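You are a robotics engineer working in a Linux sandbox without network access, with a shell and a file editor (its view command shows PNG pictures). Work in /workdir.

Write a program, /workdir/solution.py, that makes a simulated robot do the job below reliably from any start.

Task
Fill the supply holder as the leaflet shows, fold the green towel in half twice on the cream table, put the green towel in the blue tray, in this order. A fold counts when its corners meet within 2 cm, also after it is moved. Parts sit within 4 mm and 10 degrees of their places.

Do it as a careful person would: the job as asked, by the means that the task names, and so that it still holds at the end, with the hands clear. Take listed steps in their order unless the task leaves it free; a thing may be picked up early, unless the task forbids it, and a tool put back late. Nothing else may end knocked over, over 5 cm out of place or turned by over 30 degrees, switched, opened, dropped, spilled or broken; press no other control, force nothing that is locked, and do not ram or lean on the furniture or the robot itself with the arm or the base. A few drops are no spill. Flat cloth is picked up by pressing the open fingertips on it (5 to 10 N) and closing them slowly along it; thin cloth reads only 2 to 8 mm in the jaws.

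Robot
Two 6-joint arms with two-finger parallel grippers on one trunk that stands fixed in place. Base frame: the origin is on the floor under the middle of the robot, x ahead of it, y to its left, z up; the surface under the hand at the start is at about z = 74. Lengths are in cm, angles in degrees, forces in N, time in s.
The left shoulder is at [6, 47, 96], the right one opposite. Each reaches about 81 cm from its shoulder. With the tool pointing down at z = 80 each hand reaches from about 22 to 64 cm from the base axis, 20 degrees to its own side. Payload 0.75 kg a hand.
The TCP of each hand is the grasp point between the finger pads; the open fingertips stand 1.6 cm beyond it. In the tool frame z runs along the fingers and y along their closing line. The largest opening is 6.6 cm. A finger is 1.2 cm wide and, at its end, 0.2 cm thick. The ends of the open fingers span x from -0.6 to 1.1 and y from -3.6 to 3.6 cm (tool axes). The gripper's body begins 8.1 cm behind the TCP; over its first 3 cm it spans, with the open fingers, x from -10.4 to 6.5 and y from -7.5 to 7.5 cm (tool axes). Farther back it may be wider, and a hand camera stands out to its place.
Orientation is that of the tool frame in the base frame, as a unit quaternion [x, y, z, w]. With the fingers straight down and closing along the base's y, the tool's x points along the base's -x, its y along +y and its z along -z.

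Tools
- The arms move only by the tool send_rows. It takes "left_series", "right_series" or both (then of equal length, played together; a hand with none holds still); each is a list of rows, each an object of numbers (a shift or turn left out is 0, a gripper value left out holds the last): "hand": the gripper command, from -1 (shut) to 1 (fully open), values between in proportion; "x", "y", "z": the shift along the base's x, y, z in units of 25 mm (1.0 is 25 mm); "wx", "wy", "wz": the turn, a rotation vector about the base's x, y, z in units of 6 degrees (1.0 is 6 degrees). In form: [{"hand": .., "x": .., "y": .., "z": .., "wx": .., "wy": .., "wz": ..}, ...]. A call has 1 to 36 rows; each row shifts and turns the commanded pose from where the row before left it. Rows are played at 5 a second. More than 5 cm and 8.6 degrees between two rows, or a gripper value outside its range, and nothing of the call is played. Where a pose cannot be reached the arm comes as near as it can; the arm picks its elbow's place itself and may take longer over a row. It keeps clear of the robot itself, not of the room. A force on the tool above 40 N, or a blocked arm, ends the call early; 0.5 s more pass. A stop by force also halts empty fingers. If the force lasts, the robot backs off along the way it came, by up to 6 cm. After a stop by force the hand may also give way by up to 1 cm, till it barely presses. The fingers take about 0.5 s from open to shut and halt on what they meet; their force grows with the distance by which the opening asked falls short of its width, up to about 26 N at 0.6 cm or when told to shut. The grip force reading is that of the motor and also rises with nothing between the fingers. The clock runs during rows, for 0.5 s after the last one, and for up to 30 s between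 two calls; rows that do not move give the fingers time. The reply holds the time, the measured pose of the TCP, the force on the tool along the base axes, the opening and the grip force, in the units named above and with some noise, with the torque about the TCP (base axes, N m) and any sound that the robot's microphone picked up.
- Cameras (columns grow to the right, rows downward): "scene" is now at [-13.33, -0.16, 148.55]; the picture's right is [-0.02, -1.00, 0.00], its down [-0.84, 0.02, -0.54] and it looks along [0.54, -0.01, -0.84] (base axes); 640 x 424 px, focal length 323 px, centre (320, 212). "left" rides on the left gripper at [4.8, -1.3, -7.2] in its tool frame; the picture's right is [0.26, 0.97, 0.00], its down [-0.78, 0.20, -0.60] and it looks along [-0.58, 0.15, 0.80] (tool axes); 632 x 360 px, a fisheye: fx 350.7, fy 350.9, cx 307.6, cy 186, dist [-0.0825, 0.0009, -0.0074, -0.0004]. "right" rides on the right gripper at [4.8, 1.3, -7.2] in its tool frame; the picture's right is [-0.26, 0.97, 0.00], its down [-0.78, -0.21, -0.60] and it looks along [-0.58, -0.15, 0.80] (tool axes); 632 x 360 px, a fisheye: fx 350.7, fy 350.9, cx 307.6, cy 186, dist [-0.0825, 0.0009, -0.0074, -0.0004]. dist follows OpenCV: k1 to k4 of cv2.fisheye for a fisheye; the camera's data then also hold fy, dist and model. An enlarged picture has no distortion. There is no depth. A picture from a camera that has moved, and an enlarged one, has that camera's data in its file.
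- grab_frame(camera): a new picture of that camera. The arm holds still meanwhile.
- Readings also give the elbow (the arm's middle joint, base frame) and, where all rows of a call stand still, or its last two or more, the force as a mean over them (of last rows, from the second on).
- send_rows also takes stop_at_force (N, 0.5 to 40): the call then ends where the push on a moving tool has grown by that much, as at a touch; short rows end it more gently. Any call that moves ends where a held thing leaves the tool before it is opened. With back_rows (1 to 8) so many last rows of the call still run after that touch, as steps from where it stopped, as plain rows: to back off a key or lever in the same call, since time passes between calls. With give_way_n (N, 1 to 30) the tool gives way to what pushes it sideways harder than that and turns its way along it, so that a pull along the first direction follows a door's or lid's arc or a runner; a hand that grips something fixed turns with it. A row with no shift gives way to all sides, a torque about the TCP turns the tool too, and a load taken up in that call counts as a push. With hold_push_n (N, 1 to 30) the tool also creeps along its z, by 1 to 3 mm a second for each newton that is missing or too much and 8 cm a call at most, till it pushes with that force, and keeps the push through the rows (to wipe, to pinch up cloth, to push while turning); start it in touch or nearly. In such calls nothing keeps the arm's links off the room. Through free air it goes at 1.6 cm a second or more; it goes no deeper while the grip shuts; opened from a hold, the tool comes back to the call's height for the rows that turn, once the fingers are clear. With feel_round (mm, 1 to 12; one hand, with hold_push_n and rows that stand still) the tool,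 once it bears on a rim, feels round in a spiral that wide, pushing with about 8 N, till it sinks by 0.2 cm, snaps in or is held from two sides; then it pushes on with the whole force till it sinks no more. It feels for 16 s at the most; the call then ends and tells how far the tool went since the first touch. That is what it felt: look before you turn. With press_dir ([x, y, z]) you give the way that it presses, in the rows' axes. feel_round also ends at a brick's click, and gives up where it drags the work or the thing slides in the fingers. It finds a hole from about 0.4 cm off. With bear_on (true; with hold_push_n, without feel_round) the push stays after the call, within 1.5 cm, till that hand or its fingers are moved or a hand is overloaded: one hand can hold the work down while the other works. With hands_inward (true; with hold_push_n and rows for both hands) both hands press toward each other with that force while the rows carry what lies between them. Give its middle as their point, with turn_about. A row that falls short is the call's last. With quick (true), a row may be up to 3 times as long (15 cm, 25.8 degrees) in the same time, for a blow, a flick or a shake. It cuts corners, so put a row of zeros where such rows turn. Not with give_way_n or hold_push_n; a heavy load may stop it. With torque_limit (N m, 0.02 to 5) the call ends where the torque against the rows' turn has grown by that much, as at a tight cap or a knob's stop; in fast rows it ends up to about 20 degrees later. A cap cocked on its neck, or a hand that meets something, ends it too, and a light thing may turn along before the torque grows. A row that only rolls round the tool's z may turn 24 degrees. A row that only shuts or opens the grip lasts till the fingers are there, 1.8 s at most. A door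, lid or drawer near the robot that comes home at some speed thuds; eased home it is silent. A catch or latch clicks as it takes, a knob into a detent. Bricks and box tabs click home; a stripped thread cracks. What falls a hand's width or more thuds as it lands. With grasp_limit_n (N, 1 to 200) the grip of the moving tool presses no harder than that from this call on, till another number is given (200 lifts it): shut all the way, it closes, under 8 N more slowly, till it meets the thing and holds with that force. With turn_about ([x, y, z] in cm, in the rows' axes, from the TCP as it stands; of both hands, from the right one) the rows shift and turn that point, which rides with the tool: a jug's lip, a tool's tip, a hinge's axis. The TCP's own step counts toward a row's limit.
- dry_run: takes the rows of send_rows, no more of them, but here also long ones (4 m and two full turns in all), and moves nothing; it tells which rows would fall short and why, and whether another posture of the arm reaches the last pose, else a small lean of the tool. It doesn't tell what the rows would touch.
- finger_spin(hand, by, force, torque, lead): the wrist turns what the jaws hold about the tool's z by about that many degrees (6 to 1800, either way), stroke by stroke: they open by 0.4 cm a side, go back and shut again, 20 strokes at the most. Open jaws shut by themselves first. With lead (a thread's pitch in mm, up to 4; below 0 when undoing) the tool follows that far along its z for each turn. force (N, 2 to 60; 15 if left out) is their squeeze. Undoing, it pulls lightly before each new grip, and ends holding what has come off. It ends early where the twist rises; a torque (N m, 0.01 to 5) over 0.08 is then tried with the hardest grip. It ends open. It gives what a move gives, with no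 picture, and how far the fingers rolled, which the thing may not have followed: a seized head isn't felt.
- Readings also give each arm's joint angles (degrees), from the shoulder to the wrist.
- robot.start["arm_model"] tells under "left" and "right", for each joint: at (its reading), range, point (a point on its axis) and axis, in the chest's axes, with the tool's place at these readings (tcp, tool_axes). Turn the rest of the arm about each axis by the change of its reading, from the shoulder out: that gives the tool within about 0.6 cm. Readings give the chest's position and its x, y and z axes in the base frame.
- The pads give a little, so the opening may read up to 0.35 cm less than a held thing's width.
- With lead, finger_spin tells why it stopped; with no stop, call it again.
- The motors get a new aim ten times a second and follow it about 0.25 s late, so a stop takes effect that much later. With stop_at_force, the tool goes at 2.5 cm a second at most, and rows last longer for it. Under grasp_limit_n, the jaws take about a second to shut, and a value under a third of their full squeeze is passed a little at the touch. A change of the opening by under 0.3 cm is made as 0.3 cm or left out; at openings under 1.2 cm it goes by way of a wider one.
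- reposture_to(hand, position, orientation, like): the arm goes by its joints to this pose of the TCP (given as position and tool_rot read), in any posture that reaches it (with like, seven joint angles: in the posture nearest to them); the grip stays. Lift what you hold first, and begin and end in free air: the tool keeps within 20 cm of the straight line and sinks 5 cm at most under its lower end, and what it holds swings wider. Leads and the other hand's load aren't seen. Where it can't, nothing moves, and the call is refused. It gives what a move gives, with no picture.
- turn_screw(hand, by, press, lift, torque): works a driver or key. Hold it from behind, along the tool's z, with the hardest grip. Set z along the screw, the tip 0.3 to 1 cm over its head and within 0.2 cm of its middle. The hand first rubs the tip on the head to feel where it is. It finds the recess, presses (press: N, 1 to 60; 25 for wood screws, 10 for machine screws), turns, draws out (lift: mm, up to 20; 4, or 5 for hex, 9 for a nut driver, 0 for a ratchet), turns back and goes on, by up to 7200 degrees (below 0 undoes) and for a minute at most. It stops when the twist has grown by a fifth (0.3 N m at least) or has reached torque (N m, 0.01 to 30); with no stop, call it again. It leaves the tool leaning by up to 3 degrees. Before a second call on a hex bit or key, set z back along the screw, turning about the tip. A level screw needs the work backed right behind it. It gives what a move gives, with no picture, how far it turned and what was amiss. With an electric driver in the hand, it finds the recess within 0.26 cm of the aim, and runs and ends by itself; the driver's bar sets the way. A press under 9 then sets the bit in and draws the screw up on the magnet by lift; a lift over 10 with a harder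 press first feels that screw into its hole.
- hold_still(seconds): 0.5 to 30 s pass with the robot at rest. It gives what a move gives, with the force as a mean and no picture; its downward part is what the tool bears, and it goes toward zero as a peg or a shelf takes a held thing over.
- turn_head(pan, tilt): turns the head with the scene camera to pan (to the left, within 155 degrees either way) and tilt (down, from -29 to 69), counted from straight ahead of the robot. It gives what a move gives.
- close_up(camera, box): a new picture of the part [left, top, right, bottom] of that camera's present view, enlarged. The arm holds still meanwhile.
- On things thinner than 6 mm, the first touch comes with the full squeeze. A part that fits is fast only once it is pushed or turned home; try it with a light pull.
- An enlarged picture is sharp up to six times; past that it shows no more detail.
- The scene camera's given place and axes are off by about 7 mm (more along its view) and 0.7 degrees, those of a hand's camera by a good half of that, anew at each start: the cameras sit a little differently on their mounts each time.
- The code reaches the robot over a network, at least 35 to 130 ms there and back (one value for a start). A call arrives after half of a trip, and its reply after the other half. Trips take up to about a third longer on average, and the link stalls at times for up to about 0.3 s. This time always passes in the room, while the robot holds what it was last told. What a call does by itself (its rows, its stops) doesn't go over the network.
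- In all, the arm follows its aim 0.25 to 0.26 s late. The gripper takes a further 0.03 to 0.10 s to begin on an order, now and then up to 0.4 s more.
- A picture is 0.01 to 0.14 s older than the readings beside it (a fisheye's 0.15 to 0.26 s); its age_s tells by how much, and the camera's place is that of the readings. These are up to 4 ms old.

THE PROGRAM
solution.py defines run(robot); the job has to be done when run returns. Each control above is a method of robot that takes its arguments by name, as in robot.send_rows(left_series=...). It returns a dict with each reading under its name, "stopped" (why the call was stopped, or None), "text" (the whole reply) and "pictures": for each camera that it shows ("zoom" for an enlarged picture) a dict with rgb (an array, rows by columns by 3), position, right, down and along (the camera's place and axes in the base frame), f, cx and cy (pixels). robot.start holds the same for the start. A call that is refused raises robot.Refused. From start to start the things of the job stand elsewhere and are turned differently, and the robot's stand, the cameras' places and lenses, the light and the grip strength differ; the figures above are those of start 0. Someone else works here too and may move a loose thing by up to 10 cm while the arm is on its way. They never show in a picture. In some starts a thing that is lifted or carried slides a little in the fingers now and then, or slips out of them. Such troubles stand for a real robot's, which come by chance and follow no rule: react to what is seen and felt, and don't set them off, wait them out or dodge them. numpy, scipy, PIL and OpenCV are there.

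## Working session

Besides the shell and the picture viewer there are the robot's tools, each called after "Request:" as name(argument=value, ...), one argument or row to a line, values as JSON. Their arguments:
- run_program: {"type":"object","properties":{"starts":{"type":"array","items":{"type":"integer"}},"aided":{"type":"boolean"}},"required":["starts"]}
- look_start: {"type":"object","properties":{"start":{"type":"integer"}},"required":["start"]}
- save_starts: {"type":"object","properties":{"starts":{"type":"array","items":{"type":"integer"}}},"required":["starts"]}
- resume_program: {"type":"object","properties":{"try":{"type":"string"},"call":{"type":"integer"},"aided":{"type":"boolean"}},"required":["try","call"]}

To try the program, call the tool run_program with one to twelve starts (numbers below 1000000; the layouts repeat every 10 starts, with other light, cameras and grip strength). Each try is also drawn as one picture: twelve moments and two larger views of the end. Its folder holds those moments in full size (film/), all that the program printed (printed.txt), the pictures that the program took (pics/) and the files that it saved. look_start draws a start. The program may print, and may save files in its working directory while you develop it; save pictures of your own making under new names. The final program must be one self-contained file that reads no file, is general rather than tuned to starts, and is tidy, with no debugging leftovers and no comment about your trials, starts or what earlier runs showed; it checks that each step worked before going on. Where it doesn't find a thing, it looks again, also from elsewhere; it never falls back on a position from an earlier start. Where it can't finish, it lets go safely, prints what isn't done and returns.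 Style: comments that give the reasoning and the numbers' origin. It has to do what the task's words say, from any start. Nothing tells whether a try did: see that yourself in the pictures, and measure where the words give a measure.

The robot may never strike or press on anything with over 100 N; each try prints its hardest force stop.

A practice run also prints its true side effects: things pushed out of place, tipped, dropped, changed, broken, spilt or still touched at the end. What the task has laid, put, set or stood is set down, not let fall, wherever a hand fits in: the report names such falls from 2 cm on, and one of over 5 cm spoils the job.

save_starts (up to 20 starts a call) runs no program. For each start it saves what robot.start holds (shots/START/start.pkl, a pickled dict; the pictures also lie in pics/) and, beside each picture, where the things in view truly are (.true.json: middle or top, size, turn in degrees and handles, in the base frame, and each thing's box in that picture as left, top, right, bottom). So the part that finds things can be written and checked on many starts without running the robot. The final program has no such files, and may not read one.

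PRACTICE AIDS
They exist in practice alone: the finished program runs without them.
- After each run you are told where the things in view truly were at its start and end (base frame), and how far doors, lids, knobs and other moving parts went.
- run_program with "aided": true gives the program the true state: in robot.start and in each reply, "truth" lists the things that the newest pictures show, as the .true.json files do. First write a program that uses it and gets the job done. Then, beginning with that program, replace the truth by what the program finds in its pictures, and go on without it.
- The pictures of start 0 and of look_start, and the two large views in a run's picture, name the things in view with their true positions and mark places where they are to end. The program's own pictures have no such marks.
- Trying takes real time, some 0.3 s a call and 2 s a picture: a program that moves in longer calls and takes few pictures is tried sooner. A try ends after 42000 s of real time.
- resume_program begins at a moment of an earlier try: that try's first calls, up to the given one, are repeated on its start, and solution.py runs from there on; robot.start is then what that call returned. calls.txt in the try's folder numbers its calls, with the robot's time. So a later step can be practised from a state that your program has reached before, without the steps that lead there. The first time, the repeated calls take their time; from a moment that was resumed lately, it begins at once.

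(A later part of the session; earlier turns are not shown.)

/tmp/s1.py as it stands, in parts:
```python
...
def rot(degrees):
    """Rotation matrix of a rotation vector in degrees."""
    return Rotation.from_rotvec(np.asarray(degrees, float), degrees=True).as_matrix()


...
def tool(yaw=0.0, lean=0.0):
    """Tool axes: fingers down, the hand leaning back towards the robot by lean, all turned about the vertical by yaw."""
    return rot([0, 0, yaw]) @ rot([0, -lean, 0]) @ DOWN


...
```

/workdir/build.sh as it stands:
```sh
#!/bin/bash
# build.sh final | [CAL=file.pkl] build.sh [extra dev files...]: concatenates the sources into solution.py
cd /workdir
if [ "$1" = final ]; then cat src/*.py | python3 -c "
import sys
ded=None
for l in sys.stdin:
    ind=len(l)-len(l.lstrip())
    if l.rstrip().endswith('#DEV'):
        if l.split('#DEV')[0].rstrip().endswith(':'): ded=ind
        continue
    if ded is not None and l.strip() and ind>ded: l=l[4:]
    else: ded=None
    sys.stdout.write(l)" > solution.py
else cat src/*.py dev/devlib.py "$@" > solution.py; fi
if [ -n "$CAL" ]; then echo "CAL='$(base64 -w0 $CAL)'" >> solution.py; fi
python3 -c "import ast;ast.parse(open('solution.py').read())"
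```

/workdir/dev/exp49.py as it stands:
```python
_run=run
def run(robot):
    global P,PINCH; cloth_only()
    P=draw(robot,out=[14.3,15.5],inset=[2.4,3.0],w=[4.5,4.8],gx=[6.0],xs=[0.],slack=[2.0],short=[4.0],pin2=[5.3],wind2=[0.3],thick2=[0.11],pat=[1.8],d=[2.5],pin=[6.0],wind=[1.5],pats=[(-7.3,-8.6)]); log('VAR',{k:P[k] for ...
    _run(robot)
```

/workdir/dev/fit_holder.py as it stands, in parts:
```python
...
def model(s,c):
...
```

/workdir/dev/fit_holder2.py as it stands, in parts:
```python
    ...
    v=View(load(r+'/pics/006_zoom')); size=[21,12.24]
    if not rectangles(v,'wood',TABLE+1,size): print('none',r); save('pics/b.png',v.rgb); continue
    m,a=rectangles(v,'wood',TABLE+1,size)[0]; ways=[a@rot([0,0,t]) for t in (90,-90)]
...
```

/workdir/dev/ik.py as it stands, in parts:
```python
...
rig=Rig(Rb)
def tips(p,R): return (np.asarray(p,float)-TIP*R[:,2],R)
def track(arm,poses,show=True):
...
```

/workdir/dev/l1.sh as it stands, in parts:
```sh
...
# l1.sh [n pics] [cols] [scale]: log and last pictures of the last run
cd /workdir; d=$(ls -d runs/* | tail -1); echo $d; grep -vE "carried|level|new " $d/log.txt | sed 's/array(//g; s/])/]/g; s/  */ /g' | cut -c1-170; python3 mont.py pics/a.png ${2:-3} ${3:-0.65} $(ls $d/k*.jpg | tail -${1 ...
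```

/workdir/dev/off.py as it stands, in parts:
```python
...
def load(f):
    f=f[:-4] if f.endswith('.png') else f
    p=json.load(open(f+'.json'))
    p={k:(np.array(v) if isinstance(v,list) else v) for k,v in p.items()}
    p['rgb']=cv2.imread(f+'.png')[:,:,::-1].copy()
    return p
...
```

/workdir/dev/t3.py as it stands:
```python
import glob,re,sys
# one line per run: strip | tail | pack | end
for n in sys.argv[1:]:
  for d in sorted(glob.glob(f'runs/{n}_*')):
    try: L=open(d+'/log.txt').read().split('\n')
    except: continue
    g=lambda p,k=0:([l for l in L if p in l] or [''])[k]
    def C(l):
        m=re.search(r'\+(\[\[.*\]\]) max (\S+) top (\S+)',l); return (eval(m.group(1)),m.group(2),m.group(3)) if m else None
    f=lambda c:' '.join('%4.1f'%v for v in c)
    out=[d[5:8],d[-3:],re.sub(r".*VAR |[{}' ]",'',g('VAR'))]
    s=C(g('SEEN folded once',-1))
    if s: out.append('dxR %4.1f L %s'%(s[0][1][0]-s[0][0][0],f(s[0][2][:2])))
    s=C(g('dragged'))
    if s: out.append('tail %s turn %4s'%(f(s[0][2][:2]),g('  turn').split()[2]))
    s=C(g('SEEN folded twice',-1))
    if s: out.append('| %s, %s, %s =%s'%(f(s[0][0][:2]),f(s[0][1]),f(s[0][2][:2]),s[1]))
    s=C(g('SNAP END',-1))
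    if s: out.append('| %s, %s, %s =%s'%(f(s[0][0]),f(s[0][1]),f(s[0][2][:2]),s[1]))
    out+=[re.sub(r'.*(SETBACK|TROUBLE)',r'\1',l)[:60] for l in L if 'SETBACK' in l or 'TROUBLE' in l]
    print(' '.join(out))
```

```bash
cd /workdir && cat > /tmp/ikt.py <<'E'
import sys; sys.argv=['x']
exec(open('/workdir/dev/ik.py').read().split("if __name__")[0])
for xt in (40,55):
    print(xt)
    T=lambda x,y,z,yaw,l=0:tips([x,y,74+z],rot([0,-l,0])@tool(yaw))
    lay=[(19, 22, 15), (18.5, 17, 20), (14, 11.5, 25), (8.5, 7.5, 25), (3, 5.8, 10), (0, 4.8, 0)]
    track(rig.right,[T(35,-3,0,0),T(35,-8,22,0),T(40,-20,24,45,10)]+[T(xt+x-15.5,-37.3,z,90,l) for x,z,l in lay]+[T(xt-6,-35.5,1,90),T(xt+5.5,-35.5,1,90)])
print(rig.right.model['range'])
E
python3 /tmp/ikt.py; ./build.sh dev/exp49.py; python3 dev/mock.py | tail -3
```

```text
40
[35.  -3.  75.6] [56.6 49.9  0.  70.5  0.  59.6 56.5] 0.0
[35.  -8.  97.6] [53.4 26.4  0.  68.7  0.  84.9 53.3] 0.0
[ 39.7 -20.   99.6] [41.7  9.9  0.  90.3 -7.  72.5 -1.6] 0.0
[ 43.1 -37.3  97.5] [ 16.9  -2.1   0.  110.3  -5.2  57.6 -70.9] 0.0
[ 42.5 -37.3  92.5] [ 18.1  -1.6   0.  121.4  -9.3  41.6 -66. ] 0.0
[ 37.8 -37.3  87. ] [ 22.5  -3.5   0.  138.6 -24.1  23.5 -47.1] 0.0
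[ 32.3 -37.3  83. ] [ 28.4  -3.5   0.  150.8 -48.6  15.6 -16.4] 0.0
[ 27.2 -37.3  81.4] [ 28.6  -3.6   0.  151.  -11.7  24.3 -51.1] 0.0
[ 24.5 -37.3  80.4] [ 27.6  -1.    0.  150.   -0.1  31.  -62.3] 0.0
[ 34.  -35.5  76.6] [ 22.3  18.6   0.  131.3  -0.1  30.1 -67.7] 0.0
[ 45.5 -35.5  76.6] [ 16.2  31.3   0.  105.8  -0.1  43.  -73.8] 0.0
55
[35.  -3.  75.6] [56.6 49.9  0.  70.5  0.  59.6 56.5] 0.0
[35.  -8.  97.6] [53.4 26.4  0.  68.7  0.  84.9 53.3] 0.0
[ 39.7 -20.   99.6] [41.7  9.9  0.  90.3 -7.  72.5 -1.6] 0.0
[ 58.1 -37.3  97.5] [ 11.7  25.1   0.   72.1  -3.3  68.1 -77.5] 0.0
[ 57.5 -37.3  92.5] [ 12.3  23.3   0.   86.   -5.4  51.2 -75.1] 0.0
[ 52.8 -37.3  87. ] [ 14.2  18.6   0.  107.1 -11.8  30.6 -67. ] 0.0
[ 47.3 -37.3  83. ] [ 16.4  16.    0.  121.5 -20.9  19.6 -55.3] 0.0
[ 42.2 -37.3  81.4] [ 16.5  15.9   0.  121.8  -5.3  32.9 -69.4] 0.0
[ 39.5 -37.3  80.4] [ 16.1  17.8   0.  120.3  -0.1  41.8 -73.9] 0.0
[ 49.  -35.5  76.6] [ 15.   35.8   0.   96.7  -0.1  47.5 -75.1] 0.0
[ 60.5 -35.5  76.6] [ 11.9  55.1   0.   57.8  -0.1  67.1 -78.1] 0.0
[[-175.0, 175.0], [-104.0, 70.0], [0.0, 0.0], [2.0, 178.0], [-175.0, 175.0], [-105.0, 126.0], [-175.0, 175.0]]
All done.
mock ok, calls 144
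```

Request:
run_program(
  starts=[330,331,332,333,334,335,336,337,338,339,340,341],
  aided=true,
)

```text
start 330: the program ran to its end; ended at 233 s after 188 calls; force stops 0; side effects: none; picture: runs/080_start330/film.png
truly, at the start (base frame, cm): green wire spool middle [43.4, 43.2, 75.5], turned -92.0 degrees; red wire spool middle [40.3, 54.5, 75.5], turned -176.0 degrees; black wire spool middle [36.3, 27.5, 75.5], turned -26.0 degrees; glue bottle middle [49.8, 50.3, 77.9], turned -51.0 degrees; blue fuse jar middle [36.3, 34.7, 76.1], turned -118.0 degrees; yellow grease pot middle [34.6, 42.6, 75.6], turned 12.0 degrees; green towel middle [42.1, 2.2, 74.1], its own corners [[26.1, 21.8, 74.1], [29.5, -18.2, 74.1], [57.2, -16.9, 74.1], [53.8, 23.1, 74.1]], 100% lying open; cream table top [60.0, 1.5, 74.0], turned -90.0 degrees; towel tray top [45.0, -33.0, 74.4], turned -90.0 degrees; leaflet middle [75.4, 29.7, 87.3], turned -102.0 degrees; blue tray middle [45.0, -33.0, 75.7], turned -90.0 degrees
truly, at the end (base frame, cm): green wire spool middle [43.4, 43.2, 75.5], turned -92.0 degrees; red wire spool middle [40.3, 54.5, 75.5], turned -176.0 degrees; black wire spool middle [36.3, 27.5, 75.5], turned -26.0 degrees; glue bottle middle [49.8, 50.3, 77.9], turned -51.0 degrees; blue fuse jar middle [36.3, 34.7, 76.1], turned -118.0 degrees; yellow grease pot middle [34.6, 42.6, 75.6], turned 12.0 degrees; green towel middle [44.6, -34.1, 74.8], its own corners [[33.4, -38.9, 74.5], [34.1, -38.5, 74.7], [34.6, -38.8, 75.0], [35.1, -38.9, 74.5]], 27% lying open; cream table top [60.0, 1.5, 74.0], turned -90.0 degrees; towel tray top [45.0, -33.0, 74.4], turned -90.0 degrees; blue tray middle [45.0, -33.0, 75.7],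 turned -90.0 degrees
All done.

start 331: the program ran to its end; ended at 234 s after 189 calls; force stops 0; side effects: none; picture: runs/080_start331/film.png
truly, at the start (base frame, cm): green wire spool middle [42.2, 47.9, 75.5], turned -106.0 degrees; red wire spool middle [43.5, 39.5, 75.5], turned 169.0 degrees; black wire spool middle [41.1, 29.8, 75.5], turned 156.0 degrees; glue bottle middle [32.7, 34.9, 77.9], turned -107.0 degrees; blue fuse jar middle [29.2, 43.0, 76.1], turned 176.0 degrees; yellow grease pot middle [32.2, 53.2, 75.6], turned 138.0 degrees; green towel middle [50.4, 0.6, 74.1], its own corners [[35.0, 20.6, 74.1], [37.2, -19.4, 74.1], [64.9, -19.0, 74.1], [62.7, 21.1, 74.1]], 100% lying open; cream table top [60.0, 1.5, 74.0], turned -90.0 degrees; towel tray top [45.0, -33.0, 74.4], turned -90.0 degrees; blue tray middle [45.0, -33.0, 75.7], turned -90.0 degrees
truly, at the end (base frame, cm): green wire spool middle [42.2, 47.9, 75.5], turned -106.0 degrees; red wire spool middle [43.5, 39.5, 75.5], turned 169.0 degrees; black wire spool middle [41.1, 29.8, 75.5], turned 156.0 degrees; glue bottle middle [32.7, 34.9, 77.9], turned -107.0 degrees; blue fuse jar middle [29.2, 43.0, 76.1], turned 176.0 degrees; yellow grease pot middle [32.2, 53.2, 75.6], turned 138.0 degrees; green towel middle [46.2, -35.0, 75.4], its own corners [[35.6, -38.0, 74.5], [35.9, -38.5, 74.7], [36.1, -38.9, 74.8], [38.9, -40.3, 74.5]], 27% lying open; cream table top [60.0, 1.5, 74.0], turned -90.0 degrees; towel tray top [44.8, -33.0, 74.4], turned -90.0 degrees; blue tray middle [44.8, -33.0, 75.7], turned -90.0 degrees
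All done.

start 332: the program ran to its end; ended at 245 s after 188 calls; force stops 0; side effects: none; picture: runs/080_start332/film.png
truly, at the start (base frame, cm): green wire spool middle [55.9, 51.4, 75.5], turned 69.0 degrees; red wire spool middle [49.5, 28.3, 75.5], turned -66.0 degrees; black wire spool middle [38.4, 42.5, 75.5], turned -151.0 degrees; glue bottle middle [38.4, 33.8, 77.9], turned 65.0 degrees; blue fuse jar middle [33.7, 53.8, 76.1], turned 80.0 degrees; yellow grease pot middle [43.2, 53.1, 75.6], turned -28.0 degrees; green towel middle [51.9, 0.5, 74.1], its own corners [[34.6, 18.9, 74.1], [40.8, -20.8, 74.1], [68.3, -17.5, 74.1], [62.1, 22.1, 74.1]], 100% lying open; cream table top [65.0, 1.5, 74.0], turned -90.0 degrees; towel tray top [50.0, -33.0, 74.4], turned -90.0 degrees; blue tray middle [50.0, -33.0, 75.7], turned -90.0 degrees
truly, at the end (base frame, cm): green wire spool middle [55.9, 51.4, 75.5], turned 69.0 degrees; red wire spool middle [49.5, 28.3, 75.5], turned -66.0 degrees; black wire spool middle [38.4, 42.5, 75.5], turned -151.0 degrees; glue bottle middle [38.4, 33.8, 77.9], turned 65.0 degrees; blue fuse jar middle [33.7, 53.8, 76.1], turned 80.0 degrees; yellow grease pot middle [43.2, 53.1, 75.6], turned -28.0 degrees; green towel middle [49.9, -34.0, 74.9], its own corners [[38.7, -38.2, 74.5], [39.5, -38.7, 75.0], [39.6, -38.5, 75.1], [40.2, -38.1, 74.5]], 27% lying open; cream table top [65.0, 1.5, 74.0], turned -90.0 degrees; towel tray top [50.0, -33.0, 74.4], turned -90.0 degrees
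All done.

start 333: the program ran to its end; ended at 241 s after 187 calls; force stops 0; side effects: none; picture: runs/080_start333/film.png
truly, at the start (base frame, cm): green wire spool middle [32.6, 54.3, 75.5], turned -175.0 degrees; red wire spool middle [37.7, 35.2, 75.5], turned -91.0 degrees; black wire spool middle [39.2, 27.8, 75.5], turned 89.0 degrees; glue bottle middle [47.2, 51.1, 77.9], turned -42.0 degrees; blue fuse jar middle [44.4, 42.1, 76.1], turned -132.0 degrees; yellow grease pot middle [30.3, 42.2, 75.6], turned -99.0 degrees; green towel middle [46.2, -1.3, 74.1], its own corners [[30.3, 18.3, 74.1], [33.5, -21.7, 74.1], [61.2, -20.5, 74.1], [58.0, 19.5, 74.1]], 100% lying open; cream table top [60.0, 1.5, 74.0], turned -90.0 degrees; towel tray top [45.0, -33.0, 74.4], turned -90.0 degrees; blue tray middle [45.0, -33.0, 75.7], turned -90.0 degrees
truly, at the end (base frame, cm): green wire spool middle [32.6, 54.3, 75.5], turned -175.0 degrees; red wire spool middle [37.7, 35.2, 75.5], turned -91.0 degrees; black wire spool middle [39.2, 27.8, 75.5], turned 89.0 degrees; glue bottle middle [47.2, 51.1, 77.9], turned -42.0 degrees; blue fuse jar middle [44.4, 42.1, 76.1], turned -132.0 degrees; yellow grease pot middle [30.3, 42.2, 75.6], turned -99.0 degrees; green towel middle [45.5, -34.0, 74.9], its own corners [[34.1, -38.0, 74.5], [34.8, -37.7, 74.8], [35.0, -37.2, 75.4], [35.7, -39.1, 74.5]], 28% lying open; cream table top [60.0, 1.5, 74.0], turned -90.0 degrees; towel tray top [45.0, -33.0, 74.4], turned -90.0 degrees; blue tray middle [45.0, -33.0, 75.7], turned -90.0 degrees
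All done.

start 334: the program ran to its end; ended at 246 s after 188 calls; force stops 0; side effects: none; picture: runs/080_start334/film.png
truly, at the start (base frame, cm): green wire spool middle [44.1, 29.9, 75.5], turned 84.0 degrees; red wire spool middle [34.8, 27.6, 75.5], turned 148.0 degrees; black wire spool middle [34.0, 43.8, 75.5], turned 72.0 degrees; glue bottle middle [42.9, 53.7, 77.9], turned -149.0 degrees; blue fuse jar middle [55.1, 51.4, 76.1], turned 86.0 degrees; yellow grease pot middle [30.4, 36.1, 75.6], turned 148.0 degrees; green towel middle [47.6, -1.1, 74.1], its own corners [[31.8, 18.6, 74.1], [34.8, -21.4, 74.1], [62.5, -20.4, 74.1], [59.5, 19.6, 74.1]], 100% lying open; cream table top [60.0, 1.5, 74.0], turned -90.0 degrees; towel tray top [45.0, -33.0, 74.4], turned -90.0 degrees; blue tray middle [45.0, -33.0, 75.7], turned -90.0 degrees
truly, at the end (base frame, cm): green wire spool middle [44.1, 29.9, 75.5], turned 84.0 degrees; red wire spool middle [34.8, 27.6, 75.5], turned 148.0 degrees; black wire spool middle [34.0, 43.8, 75.5], turned 72.0 degrees; glue bottle middle [42.9, 53.7, 77.9], turned -149.0 degrees; blue fuse jar middle [55.1, 51.4, 76.1], turned 86.0 degrees; yellow grease pot middle [30.4, 36.1, 75.6], turned 148.0 degrees; green towel middle [45.8, -34.5, 75.5], its own corners [[35.6, -38.0, 74.5], [35.9, -38.2, 74.6], [35.8, -38.3, 74.8], [37.4, -38.9, 74.5]], 26% lying open; cream table top [60.0, 1.5, 74.0], turned -90.0 degrees; towel tray top [45.0, -33.0, 74.4], turned -90.0 degrees; blue tray middle [45.0, -33.0, 75.7], turned -90.0 degrees
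All done.

start 335: the program ran to its end; ended at 248 s after 188 calls; force stops 0; side effects: none; picture: runs/080_start335/film.png
truly, at the start (base frame, cm): green wire spool middle [48.8, 53.8, 75.5], turned -96.0 degrees; red wire spool middle [43.5, 30.4, 75.5], turned 112.0 degrees; black wire spool middle [36.6, 29.2, 75.5], turned -179.0 degrees; glue bottle middle [39.0, 47.2, 77.9], turned -130.0 degrees; blue fuse jar middle [27.7, 30.0, 76.1], turned -71.0 degrees; yellow grease pot middle [38.1, 39.0, 75.6], turned 31.0 degrees; green towel middle [50.7, 0.0, 74.1], its own corners [[35.8, 20.4, 74.1], [37.0, -19.7, 74.1], [64.7, -19.9, 74.1], [63.5, 20.2, 74.1]], 100% lying open; cream table top [60.0, 1.5, 74.0], turned -90.0 degrees; towel tray top [45.0, -33.0, 74.4], turned -90.0 degrees; blue tray middle [45.0, -33.0, 75.7], turned -90.0 degrees
truly, at the end (base frame, cm): green wire spool middle [48.8, 53.8, 75.5], turned -96.0 degrees; red wire spool middle [43.5, 30.4, 75.5], turned 112.0 degrees; black wire spool middle [36.6, 29.2, 75.5], turned -179.0 degrees; glue bottle middle [39.0, 47.2, 77.9], turned -130.0 degrees; blue fuse jar middle [27.7, 30.0, 76.1], turned -71.0 degrees; yellow grease pot middle [38.1, 39.0, 75.6], turned 31.0 degrees; green towel middle [44.5, -34.3, 74.9], its own corners [[33.5, -39.3, 74.5], [34.3, -39.4, 74.8], [34.4, -39.2, 75.1], [34.9, -39.6, 74.5]], 27% lying open; cream table top [60.0, 1.5, 74.0], turned -90.0 degrees; towel tray top [45.0, -33.0, 74.4], turned -90.0 degrees; blue tray middle [45.0, -33.0, 75.7], turned -90.0 degrees
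All done.

start 336: the program ran to its end; ended at 245 s after 192 calls; force stops 1, the hardest at 156 N; side effects: none; picture: runs/080_start336/film.png
truly, at the start (base frame, cm): green wire spool middle [37.6, 50.0, 75.5], turned 9.0 degrees; red wire spool middle [33.7, 41.1, 75.5], turned 110.0 degrees; black wire spool middle [39.0, 30.3, 75.5], turned -22.0 degrees; glue bottle middle [30.3, 33.9, 77.9], turned 122.0 degrees; blue fuse jar middle [26.6, 51.7, 76.1], turned -160.0 degrees; yellow grease pot middle [26.2, 41.6, 75.6], turned 119.0 degrees; green towel middle [43.9, 1.6, 74.1], its own corners [[30.1, 22.7, 74.1], [29.3, -17.4, 74.1], [57.0, -19.0, 74.1], [57.8, 21.1, 74.1]], 100% lying open; cream table top [55.0, 1.5, 74.0], turned -90.0 degrees; towel tray top [40.0, -33.0, 74.4], turned -90.0 degrees; leaflet middle [71.9, 22.1, 87.3], turned -93.0 degrees; blue tray middle [40.0, -33.0, 75.7], turned -90.0 degrees
truly, at the end (base frame, cm): green wire spool middle [37.6, 50.0, 75.5], turned 9.0 degrees; red wire spool middle [33.7, 41.1, 75.5], turned 110.0 degrees; black wire spool middle [39.0, 30.3, 75.5], turned -22.0 degrees; glue bottle middle [30.3, 33.9, 77.9], turned 122.0 degrees; blue fuse jar middle [26.6, 51.7, 76.1], turned -160.0 degrees; yellow grease pot middle [26.2, 41.6, 75.6], turned 119.0 degrees; green towel middle [31.0, -36.4, 76.2], its own corners [[29.1, -42.5, 74.2], [28.0, -42.3, 74.3], [27.6, -42.2, 74.1], [29.2, -41.2, 74.5]], 18% lying open; cream table top [55.0, 1.5, 74.0], turned -90.0 degrees; towel tray top [42.8, -34.1, 74.4], turned -94.0 degrees; blue tray middle [42.8, -34.1, 75.7], turned -94.0 degrees
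Stopped: the towel does not lie within the tray. Not done: put it in the tray.

start 337: the program ran to its end; ended at 244 s after 189 calls; force stops 0; side effects: none; picture: runs/080_start337/film.png
truly, at the start (base frame, cm): green wire spool middle [46.6, 47.4, 75.5], turned 171.0 degrees; red wire spool middle [42.5, 29.0, 75.5], turned -100.0 degrees; black wire spool middle [51.5, 30.7, 75.5], turned -166.0 degrees; glue bottle middle [49.1, 37.0, 77.9], turned -175.0 degrees; blue fuse jar middle [42.7, 37.4, 76.1], turned 32.0 degrees; yellow grease pot middle [62.8, 51.9, 75.6], turned 32.0 degrees; green towel middle [52.9, -1.1, 74.1], its own corners [[37.3, 18.7, 74.1], [40.0, -21.3, 74.1], [67.6, -20.5, 74.1], [65.0, 19.5, 74.1]], 100% lying open; cream table top [70.0, 1.5, 74.0], turned -90.0 degrees; towel tray top [55.0, -33.0, 74.4], turned -90.0 degrees; blue tray middle [55.0, -33.0, 75.7], turned -90.0 degrees
truly, at the end (base frame, cm): green wire spool middle [46.6, 47.4, 75.5], turned 171.0 degrees; red wire spool middle [42.5, 29.0, 75.5], turned -100.0 degrees; black wire spool middle [51.5, 30.7, 75.5], turned -166.0 degrees; glue bottle middle [49.1, 37.0, 77.9], turned -175.0 degrees; blue fuse jar middle [42.7, 37.4, 76.1], turned 32.0 degrees; yellow grease pot middle [62.8, 51.9, 75.6], turned 32.0 degrees; green towel middle [58.2, -34.8, 75.4], its own corners [[47.9, -41.6, 74.5], [48.5, -41.7, 74.8], [48.7, -41.1, 75.0], [62.4, -42.6, 75.2]], 26% lying open; cream table top [70.0, 1.5, 74.0], turned -90.0 degrees; towel tray top [55.0, -33.0, 74.4], turned -90.0 degrees
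All done.

start 338: the program ran to its end; ended at 237 s after 188 calls; force stops 0; side effects: none; picture: runs/080_start338/film.png
truly, at the start (base frame, cm): green wire spool middle [39.6, 51.2, 75.5], turned 84.0 degrees; red wire spool middle [38.2, 42.1, 75.5], turned 133.0 degrees; black wire spool middle [41.4, 32.9, 75.5], turned 86.0 degrees; glue bottle middle [31.3, 30.3, 77.9], turned 83.0 degrees; blue fuse jar middle [29.2, 47.0, 76.1], turned -40.0 degrees; yellow grease pot middle [50.5, 53.5, 75.6], turned 106.0 degrees; green towel middle [48.8, 1.0, 74.1], its own corners [[30.9, 18.9, 74.1], [38.4, -20.6, 74.1], [65.8, -16.5, 74.1], [58.3, 22.9, 74.1]], 100% lying open; cream table top [60.0, 1.5, 74.0], turned -90.0 degrees; towel tray top [45.0, -33.0, 74.4], turned -90.0 degrees; blue tray middle [45.0, -33.0, 75.7], turned -90.0 degrees
truly, at the end (base frame, cm): green wire spool middle [39.6, 51.2, 75.5], turned 84.0 degrees; red wire spool middle [38.2, 42.1, 75.5], turned 133.0 degrees; black wire spool middle [41.4, 32.9, 75.5], turned 86.0 degrees; glue bottle middle [31.3, 30.3, 77.9], turned 83.0 degrees; blue fuse jar middle [29.2, 47.0, 76.1], turned -40.0 degrees; yellow grease pot middle [50.5, 53.5, 75.6], turned 106.0 degrees; green towel middle [44.4, -34.6, 74.8], its own corners [[33.1, -39.2, 74.5], [33.9, -38.9, 74.8], [34.2, -39.0, 75.0], [34.8, -39.5, 74.5]], 27% lying open; cream table top [60.0, 1.5, 74.0], turned -90.0 degrees; towel tray top [45.0, -33.0, 74.4], turned -90.0 degrees; blue tray middle [45.0, -33.0, 75.7], turned -90.0 degrees
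All done.

start 339: the program ran to its end; ended at 238 s after 188 calls; force stops 0; side effects: none; picture: runs/080_start339/film.png
truly, at the start (base frame, cm): green wire spool middle [34.6, 45.2, 75.5], turned -155.0 degrees; red wire spool middle [45.6, 41.2, 75.5], turned 103.0 degrees; black wire spool middle [43.0, 30.3, 75.5], turned 171.0 degrees; glue bottle middle [30.0, 38.4, 77.9], turned 22.0 degrees; blue fuse jar middle [39.7, 55.8, 76.1], turned 141.0 degrees; yellow grease pot middle [34.4, 28.7, 75.6], turned -28.0 degrees; green towel middle [44.9, -0.4, 74.1], its own corners [[27.9, 18.3, 74.1], [33.4, -21.4, 74.1], [60.9, -18.7, 74.1], [55.5, 21.0, 74.1]], 100% lying open; cream table top [60.0, 1.5, 74.0], turned -90.0 degrees; towel tray top [45.0, -33.0, 74.4], turned -90.0 degrees; blue tray middle [45.0, -33.0, 75.7], turned -90.0 degrees
truly, at the end (base frame, cm): green wire spool middle [34.6, 45.2, 75.5], turned -155.0 degrees; red wire spool middle [45.6, 41.2, 75.5], turned 103.0 degrees; black wire spool middle [43.0, 30.3, 75.5], turned 171.0 degrees; glue bottle middle [30.0, 38.4, 77.9], turned 22.0 degrees; blue fuse jar middle [39.7, 55.8, 76.1], turned 141.0 degrees; yellow grease pot middle [34.4, 28.7, 75.6], turned -28.0 degrees; green towel middle [44.4, -34.0, 75.0], its own corners [[34.2, -39.5, 74.5], [34.9, -38.5, 75.3], [35.5, -39.6, 75.2], [36.6, -42.2, 74.5]], 29% lying open; cream table top [60.0, 1.5, 74.0], turned -90.0 degrees; towel tray top [45.0, -33.0, 74.4], turned -90.0 degrees; blue tray middle [45.0, -33.0, 75.7], turned -90.0 degrees
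All done.

start 340: the program ran to its end; ended at 224 s after 189 calls; force stops 0; side effects: none; picture: runs/080_start340/film.png
truly, at the start (base frame, cm): green wire spool middle [43.4, 43.2, 75.5], turned -92.0 degrees; red wire spool middle [40.3, 54.5, 75.5], turned -176.0 degrees; black wire spool middle [36.3, 27.5, 75.5], turned -26.0 degrees; glue bottle middle [49.8, 50.3, 77.9], turned -51.0 degrees; blue fuse jar middle [36.3, 34.7, 76.1], turned -118.0 degrees; yellow grease pot middle [34.6, 42.6, 75.6], turned 12.0 degrees; green towel middle [42.1, 2.2, 74.1], its own corners [[26.1, 21.8, 74.1], [29.5, -18.2, 74.1], [57.2, -16.9, 74.1], [53.8, 23.1, 74.1]], 100% lying open; cream table top [60.0, 1.5, 74.0], turned -90.0 degrees; towel tray top [45.0, -33.0, 74.4], turned -90.0 degrees; blue tray middle [45.0, -33.0, 75.7], turned -90.0 degrees; leaflet middle [75.4, 29.7, 87.3], turned -102.0 degrees
truly, at the end (base frame, cm): green wire spool middle [43.4, 43.2, 75.5], turned -92.0 degrees; red wire spool middle [40.3, 54.5, 75.5], turned -176.0 degrees; black wire spool middle [36.3, 27.5, 75.5], turned -26.0 degrees; glue bottle middle [49.8, 50.3, 77.9], turned -51.0 degrees; blue fuse jar middle [36.3, 34.7, 76.1], turned -118.0 degrees; yellow grease pot middle [34.6, 42.6, 75.6], turned 12.0 degrees; green towel middle [46.4, -35.0, 75.3], its own corners [[34.0, -38.8, 74.5], [34.8, -39.2, 74.7], [35.0, -39.4, 74.8], [51.6, -42.6, 74.5]], 25% lying open; cream table top [60.0, 1.5, 74.0], turned -90.0 degrees; towel tray top [45.0, -33.0, 74.4], turned -90.0 degrees; blue tray middle [45.0, -33.0, 75.7], turned -90.0 degrees
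All done.

start 341: the program ran to its end; ended at 234 s after 189 calls; force stops 0; side effects: none; picture: runs/080_start341/film.png
truly, at the start (base frame, cm): green wire spool middle [42.2, 47.9, 75.5], turned -106.0 degrees; red wire spool middle [43.5, 39.5, 75.5], turned 169.0 degrees; black wire spool middle [41.1, 29.8, 75.5], turned 156.0 degrees; glue bottle middle [32.7, 34.9, 77.9], turned -107.0 degrees; blue fuse jar middle [29.2, 43.0, 76.1], turned 176.0 degrees; yellow grease pot middle [32.2, 53.2, 75.6], turned 138.0 degrees; green towel middle [50.4, 0.6, 74.1], its own corners [[35.0, 20.6, 74.1], [37.2, -19.4, 74.1], [64.9, -19.0, 74.1], [62.7, 21.1, 74.1]], 100% lying open; cream table top [60.0, 1.5, 74.0], turned -90.0 degrees; towel tray top [45.0, -33.0, 74.4], turned -90.0 degrees; blue tray middle [45.0, -33.0, 75.7], turned -90.0 degrees; leaflet middle [76.0, 32.2, 87.3], turned -95.0 degrees
truly, at the end (base frame, cm): green wire spool middle [42.2, 47.9, 75.5], turned -106.0 degrees; red wire spool middle [43.5, 39.5, 75.5], turned 169.0 degrees; black wire spool middle [41.1, 29.8, 75.5], turned 156.0 degrees; glue bottle middle [32.7, 34.9, 77.9], turned -107.0 degrees; blue fuse jar middle [29.2, 43.0, 76.1], turned 176.0 degrees; yellow grease pot middle [32.2, 53.2, 75.6], turned 138.0 degrees; green towel middle [45.0, -34.2, 74.9], its own corners [[34.0, -39.0, 74.5], [34.8, -39.2, 74.9], [35.1, -39.2, 75.3], [35.4, -39.1, 74.5]], 27% lying open; cream table top [60.0, 1.5, 74.0], turned -90.0 degrees; towel tray top [45.0, -33.0, 74.4], turned -90.0 degrees; blue tray middle [45.0, -33.0, 75.7], turned -90.0 degrees
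All done.
```

```bash
cd /workdir && python3 dev/t3.py 080; python3 dev/t_f1.py 080; grep -h "VAR" runs/080_*/log.txt; sed -n '/transfer\|REC level 5/,$p' runs/080_start336/log.txt | tail -40
```

```text
080 330 out:15.5,inset:2.4,w:4.5 dxR  0.2 L  0.0 -1.5 tail  0.0 -1.3 turn -8.3 |  0.1 -0.5, -0.4 -1.2  0.4,  0.0 -1.4 =1.4 |  0.7  0.4  0.2,  1.2  0.1  0.5,  1.7  0.0 =1.7
080 331 out:14.3,inset:3.0,w:4.8 dxR  0.3 L  0.4 -1.6 tail  0.4 -1.7 turn -4.1 | -0.2 -1.0, -0.4 -1.5  1.0,  0.1 -1.8 =1.8 |  0.3 -0.5  0.2,  0.5 -0.9  0.3,  3.3 -2.3 =4.0
080 332 out:15.5,inset:2.4,w:4.5 dxR  0.4 L  0.2 -1.6 tail  0.3 -1.4 turn -6.2 | -0.1 -0.9,  0.0 -1.2  1.1,  0.2 -1.5 =1.6 |  0.8 -0.5  0.5,  0.9 -0.3  0.6,  1.5  0.1 =1.5
080 333 out:14.3,inset:2.4,w:4.8 dxR  0.2 L  0.1 -1.5 tail  0.2 -1.3 turn -5.2 |  0.2 -0.3,  0.1 -0.7  1.1,  0.3 -1.3 =1.4 |  0.7  0.3  0.3,  0.9  0.8  0.9,  1.6 -1.1 =2.2
080 334 out:15.5,inset:2.4,w:4.8 dxR  0.2 L  0.2 -1.4 tail  0.2 -1.3 turn -5.2 | -0.1 -0.9, -0.2 -1.3  1.1,  0.1 -1.3 =1.7 |  0.3 -0.2  0.1,  0.2 -0.3  0.3,  1.8 -0.9 =2.0
080 335 out:14.3,inset:3.0,w:4.5 dxR  0.2 L  0.1 -1.4 tail  0.2 -1.3 turn -7.2 | -0.1 -0.8, -0.2 -1.1  0.8,  0.1 -1.4 =1.4 |  0.8 -0.1  0.3,  0.9  0.1  0.6,  1.4 -0.3 =1.4
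080 336 out:14.3,inset:3.0,w:4.5 dxR  0.2 L  0.2 -1.4 tail  0.3 -1.3 turn -4.1 |  0.1 -0.5, -0.1 -1.0  0.9,  0.3 -1.4 =1.4 | -1.1  0.2  0.1, -1.5  0.3 -0.1,  0.1  1.3 =1.9 TROUBLE the towel does not lie within the tray
080 337 out:14.3,inset:2.4,w:4.8 dxR  0.3 L  0.2 -1.6 tail  0.2 -1.5 turn -7.2 |  0.2 -0.9,  0.2 -1.3  1.2,  0.0 -1.8 =1.8 |  0.6 -0.1  0.3,  0.8  0.5  0.5, 14.5 -1.0 =14.6
080 338 out:15.5,inset:3.0,w:4.5 dxR  0.2 L  0.3 -1.5 tail  0.3 -1.3 turn -8.3 |  0.1 -0.6,  0.1 -0.9  0.9,  0.2 -1.3 =1.3 |  0.8  0.3  0.3,  1.1  0.2  0.5,  1.7 -0.3 =1.7
080 339 out:15.5,inset:2.4,w:4.5 dxR  0.2 L  0.1 -1.5 tail  0.2 -1.2 turn -8.3 | -0.2 -0.8, -0.5 -1.2  0.8,  0.1 -1.3 =1.5 |  0.7  1.0  0.8,  1.3 -0.1  0.7,  2.4 -2.7 =4.1
080 340 out:14.3,inset:3.0,w:4.5 dxR  0.2 L  0.2 -1.4 tail  0.3 -1.4 turn -5.2 | -0.1 -1.2,  0.0 -1.6  1.2,  0.2 -1.5 =2.0 |  0.8 -0.4  0.2,  1.0 -0.6  0.3, 17.6 -3.8 =18.0
080 341 out:14.3,inset:3.0,w:4.8 dxR  0.2 L  0.4 -1.3 tail  0.5 -1.4 turn -4.1 | -0.2 -0.8, -0.1 -1.2  1.2,  0.3 -1.5 =1.7 |  0.8 -0.2  0.4,  1.1 -0.2  0.8,  1.4 -0.1 =1.4
080 330 pinch [ 2.7 -1.9  2.9 -1.7] sum [ 4.6  4.6] drift [ 0.2  0.3] w 0.25 0.34 lvl-mid [ 0.4 -0.2] closings 0 L [-0.1 -1.3] R [ 0.3 -1.3] x 42
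080 331 pinch [ 3.2 -1.8  3.9 -1.2] sum [ 5.0  5.1] drift [ 0.9  0.9] w 0.26 0.23 lvl-mid [ 0.5  0.2] closings 1 L [ 0.4 -1.6] R [ 0.5 -1.4] x 50
080 332 pinch [ 3.0 -1.5  3.3 -1.3] sum [ 4.5  4.6] drift [ 0.5  0.2] w 0.29 0.34 lvl-mid [ 1.0  0.1] closings 0 L [ 0.2 -1.4] R [ 0.4 -1.4] x 51
080 333 pinch [ 3.0 -1.6  3.5 -1.3] sum [ 4.6  4.8] drift [ 0.3  0.2] w 0.38 0.24 lvl-mid [ 0.7  0.5] closings 0 L [ 0.2 -1.2] R [ 0.3 -1.3] x 46
080 334 pinch [ 3.1 -1.6  3.5 -1.3] sum [ 4.7  4.8] drift [ 0.3  0.3] w 0.48 0.2 lvl-mid [ 0.5  0.4] closings 0 L [ 0.1 -1.2] R [ 0.2 -1.3] x 47
080 335 pinch [ 3.3 -1.5  2.9 -1.8] sum [ 4.8  4.7] drift [ 0.3  0.3] w 0.26 0.23 lvl-mid [ 0.8 -0.0] closings 0 L [ 0.2 -1.4] R [ 0.3 -1.4] x 50
080 336 pinch [ 2.7 -2.1  3.4 -1.3] sum [ 4.8  4.7] drift [ 0.4  0.4] w 0.26 0.26 lvl-mid [ 0.0  0.5] closings 0 L [ 0.4 -1.1] R [ 0.3 -1.3] x 44
080 337 pinch [ 4.2 -0.7  3.9 -0.9] sum [ 4.9  4.8] drift [ 1.5  1.0] w 0.24 0.21 lvl-mid [ 0.9  0.2] closings 1 L [ 0.3 -1.6] R [ 0.4 -1.4] x 52
080 338 pinch [ 2.9 -1.9  3.4 -1.4] sum [ 4.8  4.8] drift [ 0.3  0.4] w 0.24 0.22 lvl-mid [ 1.1 -0.1] closings 0 L [ 0.5 -1.3] R [ 0.2 -1.3] x 48
080 339 pinch [ 3.0 -1.4  3.0 -1.6] sum [ 4.4  4.6] drift [ 0.5  0.3] w 0.28 0.35 lvl-mid [ 0.8 -0.3] closings 0 L [ 0.2 -1.4] R [ 0.4 -1.4] x 44
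080 340 pinch [ 3.3 -1.8  3.9 -1.2] sum [ 5.1  5.1] drift [ 0.6  0.9] w 0.24 0.22 lvl-mid [ 0.7  0.1] closings 1 L [ 0.3 -1.4] R [ 0.3 -1.3] x 42
080 341 pinch [ 3.0 -2.0  3.2 -1.8] sum [ 5.0  5.0] drift [ 0.7  0.6] w 0.23 0.2 lvl-mid [ 0.3  0.1] closings 1 L [ 0.5 -1.4] R [ 0.5 -1.3] x 50
[0] VAR {'out': 15.5, 'inset': 2.4, 'w': 4.5}
[0] VAR {'out': 14.3, 'inset': 3.0, 'w': 4.8}
[0] VAR {'out': 15.5, 'inset': 2.4, 'w': 4.5}
[0] VAR {'out': 14.3, 'inset': 2.4, 'w': 4.8}
[0] VAR {'out': 15.5, 'inset': 2.4, 'w': 4.8}
[0] VAR {'out': 14.3, 'inset': 3.0, 'w': 4.5}
[0] VAR {'out': 14.3, 'inset': 3.0, 'w': 4.5}
[0] VAR {'out': 14.3, 'inset': 2.4, 'w': 4.8}
[0] VAR {'out': 15.5, 'inset': 3.0, 'w': 4.5}
[0] VAR {'out': 15.5, 'inset': 2.4, 'w': 4.5}
[0] VAR {'out': 14.3, 'inset': 3.0, 'w': 4.5}
[0] VAR {'out': 14.3, 'inset': 3.0, 'w': 4.8}
[1499] REC level 5 6.43 [34.2, 0.7, 74.1]+[[0.2, -0.5, 0.3], [0.0, -1.0, 1.1], [0.3, -1.3, 0.0]] max 1.5 top 76.6
[1556]   shut [(array([36.44, -5.71, 74.49]), 0.9, array([-7.87, -0.83, -4.28]))]
[1556]   SW end w 0.9 tilt 7.8 in 6.32 out 5.43 F 8.5 17.5 T -0.07
[1560] REC shut 6 0.9 [33.9, -4.9, 74.6]+[[0.3, 0.1, 0.2], [0.1, 0.6, 2.5], [0.3, -0.2, -0.5]] max 3.1 top 78.4
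[1582]   carried [(array([ 0.02, -1.77, -2.09]), 0.8)] None
[1600]   carried [(array([ 0.06, -0.02, -0.15]), 0.8)] None
[1605] REC raised 7 0.8 [33.9, -5.0, 81.1]+[[0.4, 0.1, 0.2], [0.1, 0.3, 2.6], [0.4, 0.0, -0.7]] max 3.3 top 84.4
[1628]   carried [(array([0.3 , 0.78, 0.16]), 0.8)] None
[1682]   carried [(array([-0.03, -0.22,  0.77]), 0.58)] None
[1719]   carried [(array([0.25, 0.21, 0.67]), 0.58)] None
[1737]   carried [(array([0.17, 0.  , 0.13]), 0.54)] None
[1740] REC over 8 0.54 [25.5, -39.9, 79.2]+[[-0.1, 0.3, 0.3], [-0.4, 0.3, 2.9], [-0.1, 0.6, -0.9]] max 3.8 top 82.4
[1740]   over [-14.12  -4.3    4.93]
[1776] REC let go 9 3.04 [24.8, -38.6, 74.1]+[[-1.2, -0.1, 1.0], [-1.8, -0.1, 1.7], [0.3, 0.5, 1.2]] max 2.5 top 79.3
[1802] REC pinned 10 0.0 [24.9, -38.6, 74.1]+[[-1.2, 0.0, 0.9], [-1.9, -0.1, 1.7], [0.2, 0.5, 1.2]] max 2.6 top 79.3
[1802]   pin [-6.15 -2.59  0.51] [0.7, -0.4, 5.6]
[1817] REC drawn 11 0.0 [34.6, -38.5, 74.1]+[[-1.2, 0.0, 0.9], [-1.8, -0.1, 1.7], [0.3, 0.5, 1.2]] max 2.5 top 79.3
[1817]   drawn [ 3.61 -2.46  0.51] [-7.4, -2.0, 7.6] None
[1828] WIPED [34.7, -38.5, 74.1]+[[-1.2, -0.1, 0.9], [-1.7, -0.3, 1.4], [0.2, 0.6, 1.2]] max 2.2 top 79.4
[1828]   before pat [ 33.21 -38.45  74.4 ] [34.7, -38.5, 74.1]+[[-1.2, -0.1, 0.9], [-1.7, -0.3, 1.4], [0.2, 0.6, 1.2]] max 2.2 top 79.4
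[1889]    pat [ 0.14 -0.    0.65] [1.1, -0.9, 2.6]
[1893] REC pat 12 0.0 [30.4, -42.3, 74.1]+[[-1.1, 0.2, 0.1], [-1.5, 0.2, 0.0], [0.1, 1.3, 0.2]] max 2.0 top 80.3
[1907]   before pat [ 31.91 -38.46  74.4 ] [30.0, -42.5, 74.2]+[[-1.2, 0.2, 0.1], [-1.6, 0.3, -0.1], [0.0, 1.3, 0.6]] max 2.0 top 79.7
[1954]    pat [0.42 0.08 0.79] [2.8, -0.8, 3.5]
[1959] REC pat 13 0.0 [29.3, -42.4, 74.2]+[[-1.1, 0.2, 0.0], [-1.5, 0.2, -0.1], [0.1, 1.2, 0.4]] max 2.0 top 80.2
[1997] REC patted 14 0.0 [29.1, -42.5, 74.2]+[[-1.1, 0.2, 0.1], [-1.5, 0.3, -0.1], [0.1, 1.3, 0.3]] max 1.9 top 79.9
[2018] SNAP END 11 [29.1, -42.5, 74.2]+[[-1.1, 0.2, 0.1], [-1.5, 0.3, -0.1], [0.1, 1.3, 0.3]] max 1.9 top 79.9 0.0 [ 25.33 -49.78 106.9 ]
[2025] STOWED 0.6151142355008787 [13.75 15.96]
[2025] TROUBLE the towel does not lie within the tray
```

```bash
cd /workdir && tail -32 runs/080_start336/calls.txt | cut -c1-260; python3 - <<'E'
import pickle,cv2,numpy as np
rows=[]
for s in (330,331,333,334,336,337,339,340):
    S=pickle.load(open(f'runs/080_start{s}/scn.pkl','rb'))
    ims=[]
    for n in ('raised','let go','drawn','end'):
        e=[x for x in S if x['name']==n][-1]
        im=e['view']['rgb'][:,:,::-1]; im=cv2.resize(im,(int(im.shape[1]*240/im.shape[0]),240)); c=np.zeros((240,340,3),np.uint8); c[:,:min(340,im.shape[1])]=im[:,:340]
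        cv2.putText(c,f'{s} {n}',(5,18),0,.6,(255,0,255),2); ims.append(c)
    rows.append(np.hstack(ims))
cv2.imwrite('pics/a.png',np.vstack(rows[:4])); cv2.imwrite('pics/b.png',np.vstack(rows[4:]))
E
```

```text
161 212.4 s send_rows
162 213.6 s send_rows
163 215.4 s send_rows
164 215.6 s grab_frame
165 219.2 s send_rows
166 219.3 s grab_frame
167 220.2 s send_rows
168 220.3 s close_up
169 222.0 s send_rows
170 223.4 s send_rows
171 225.2 s send_rows
172 225.3 s grab_frame
173 226.3 s send_rows
174 227.4 s send_rows
175 229.0 s send_rows
176 230.8 s send_rows
177 230.9 s grab_frame
178 232.0 s send_rows
179 233.4 s send_rows
180 233.5 s grab_frame
181 234.8 s send_rows
182 238.7 s send_rows
183 238.8 s close_up
184 239.0 s close_up
185 239.1 s close_up
186 239.3 s close_up
187 239.6 s close_up
188 239.9 s close_up
189 241.7 s send_rows
190 243.3 s send_rows
191 244.3 s send_rows
192 245.3 s send_rows
```

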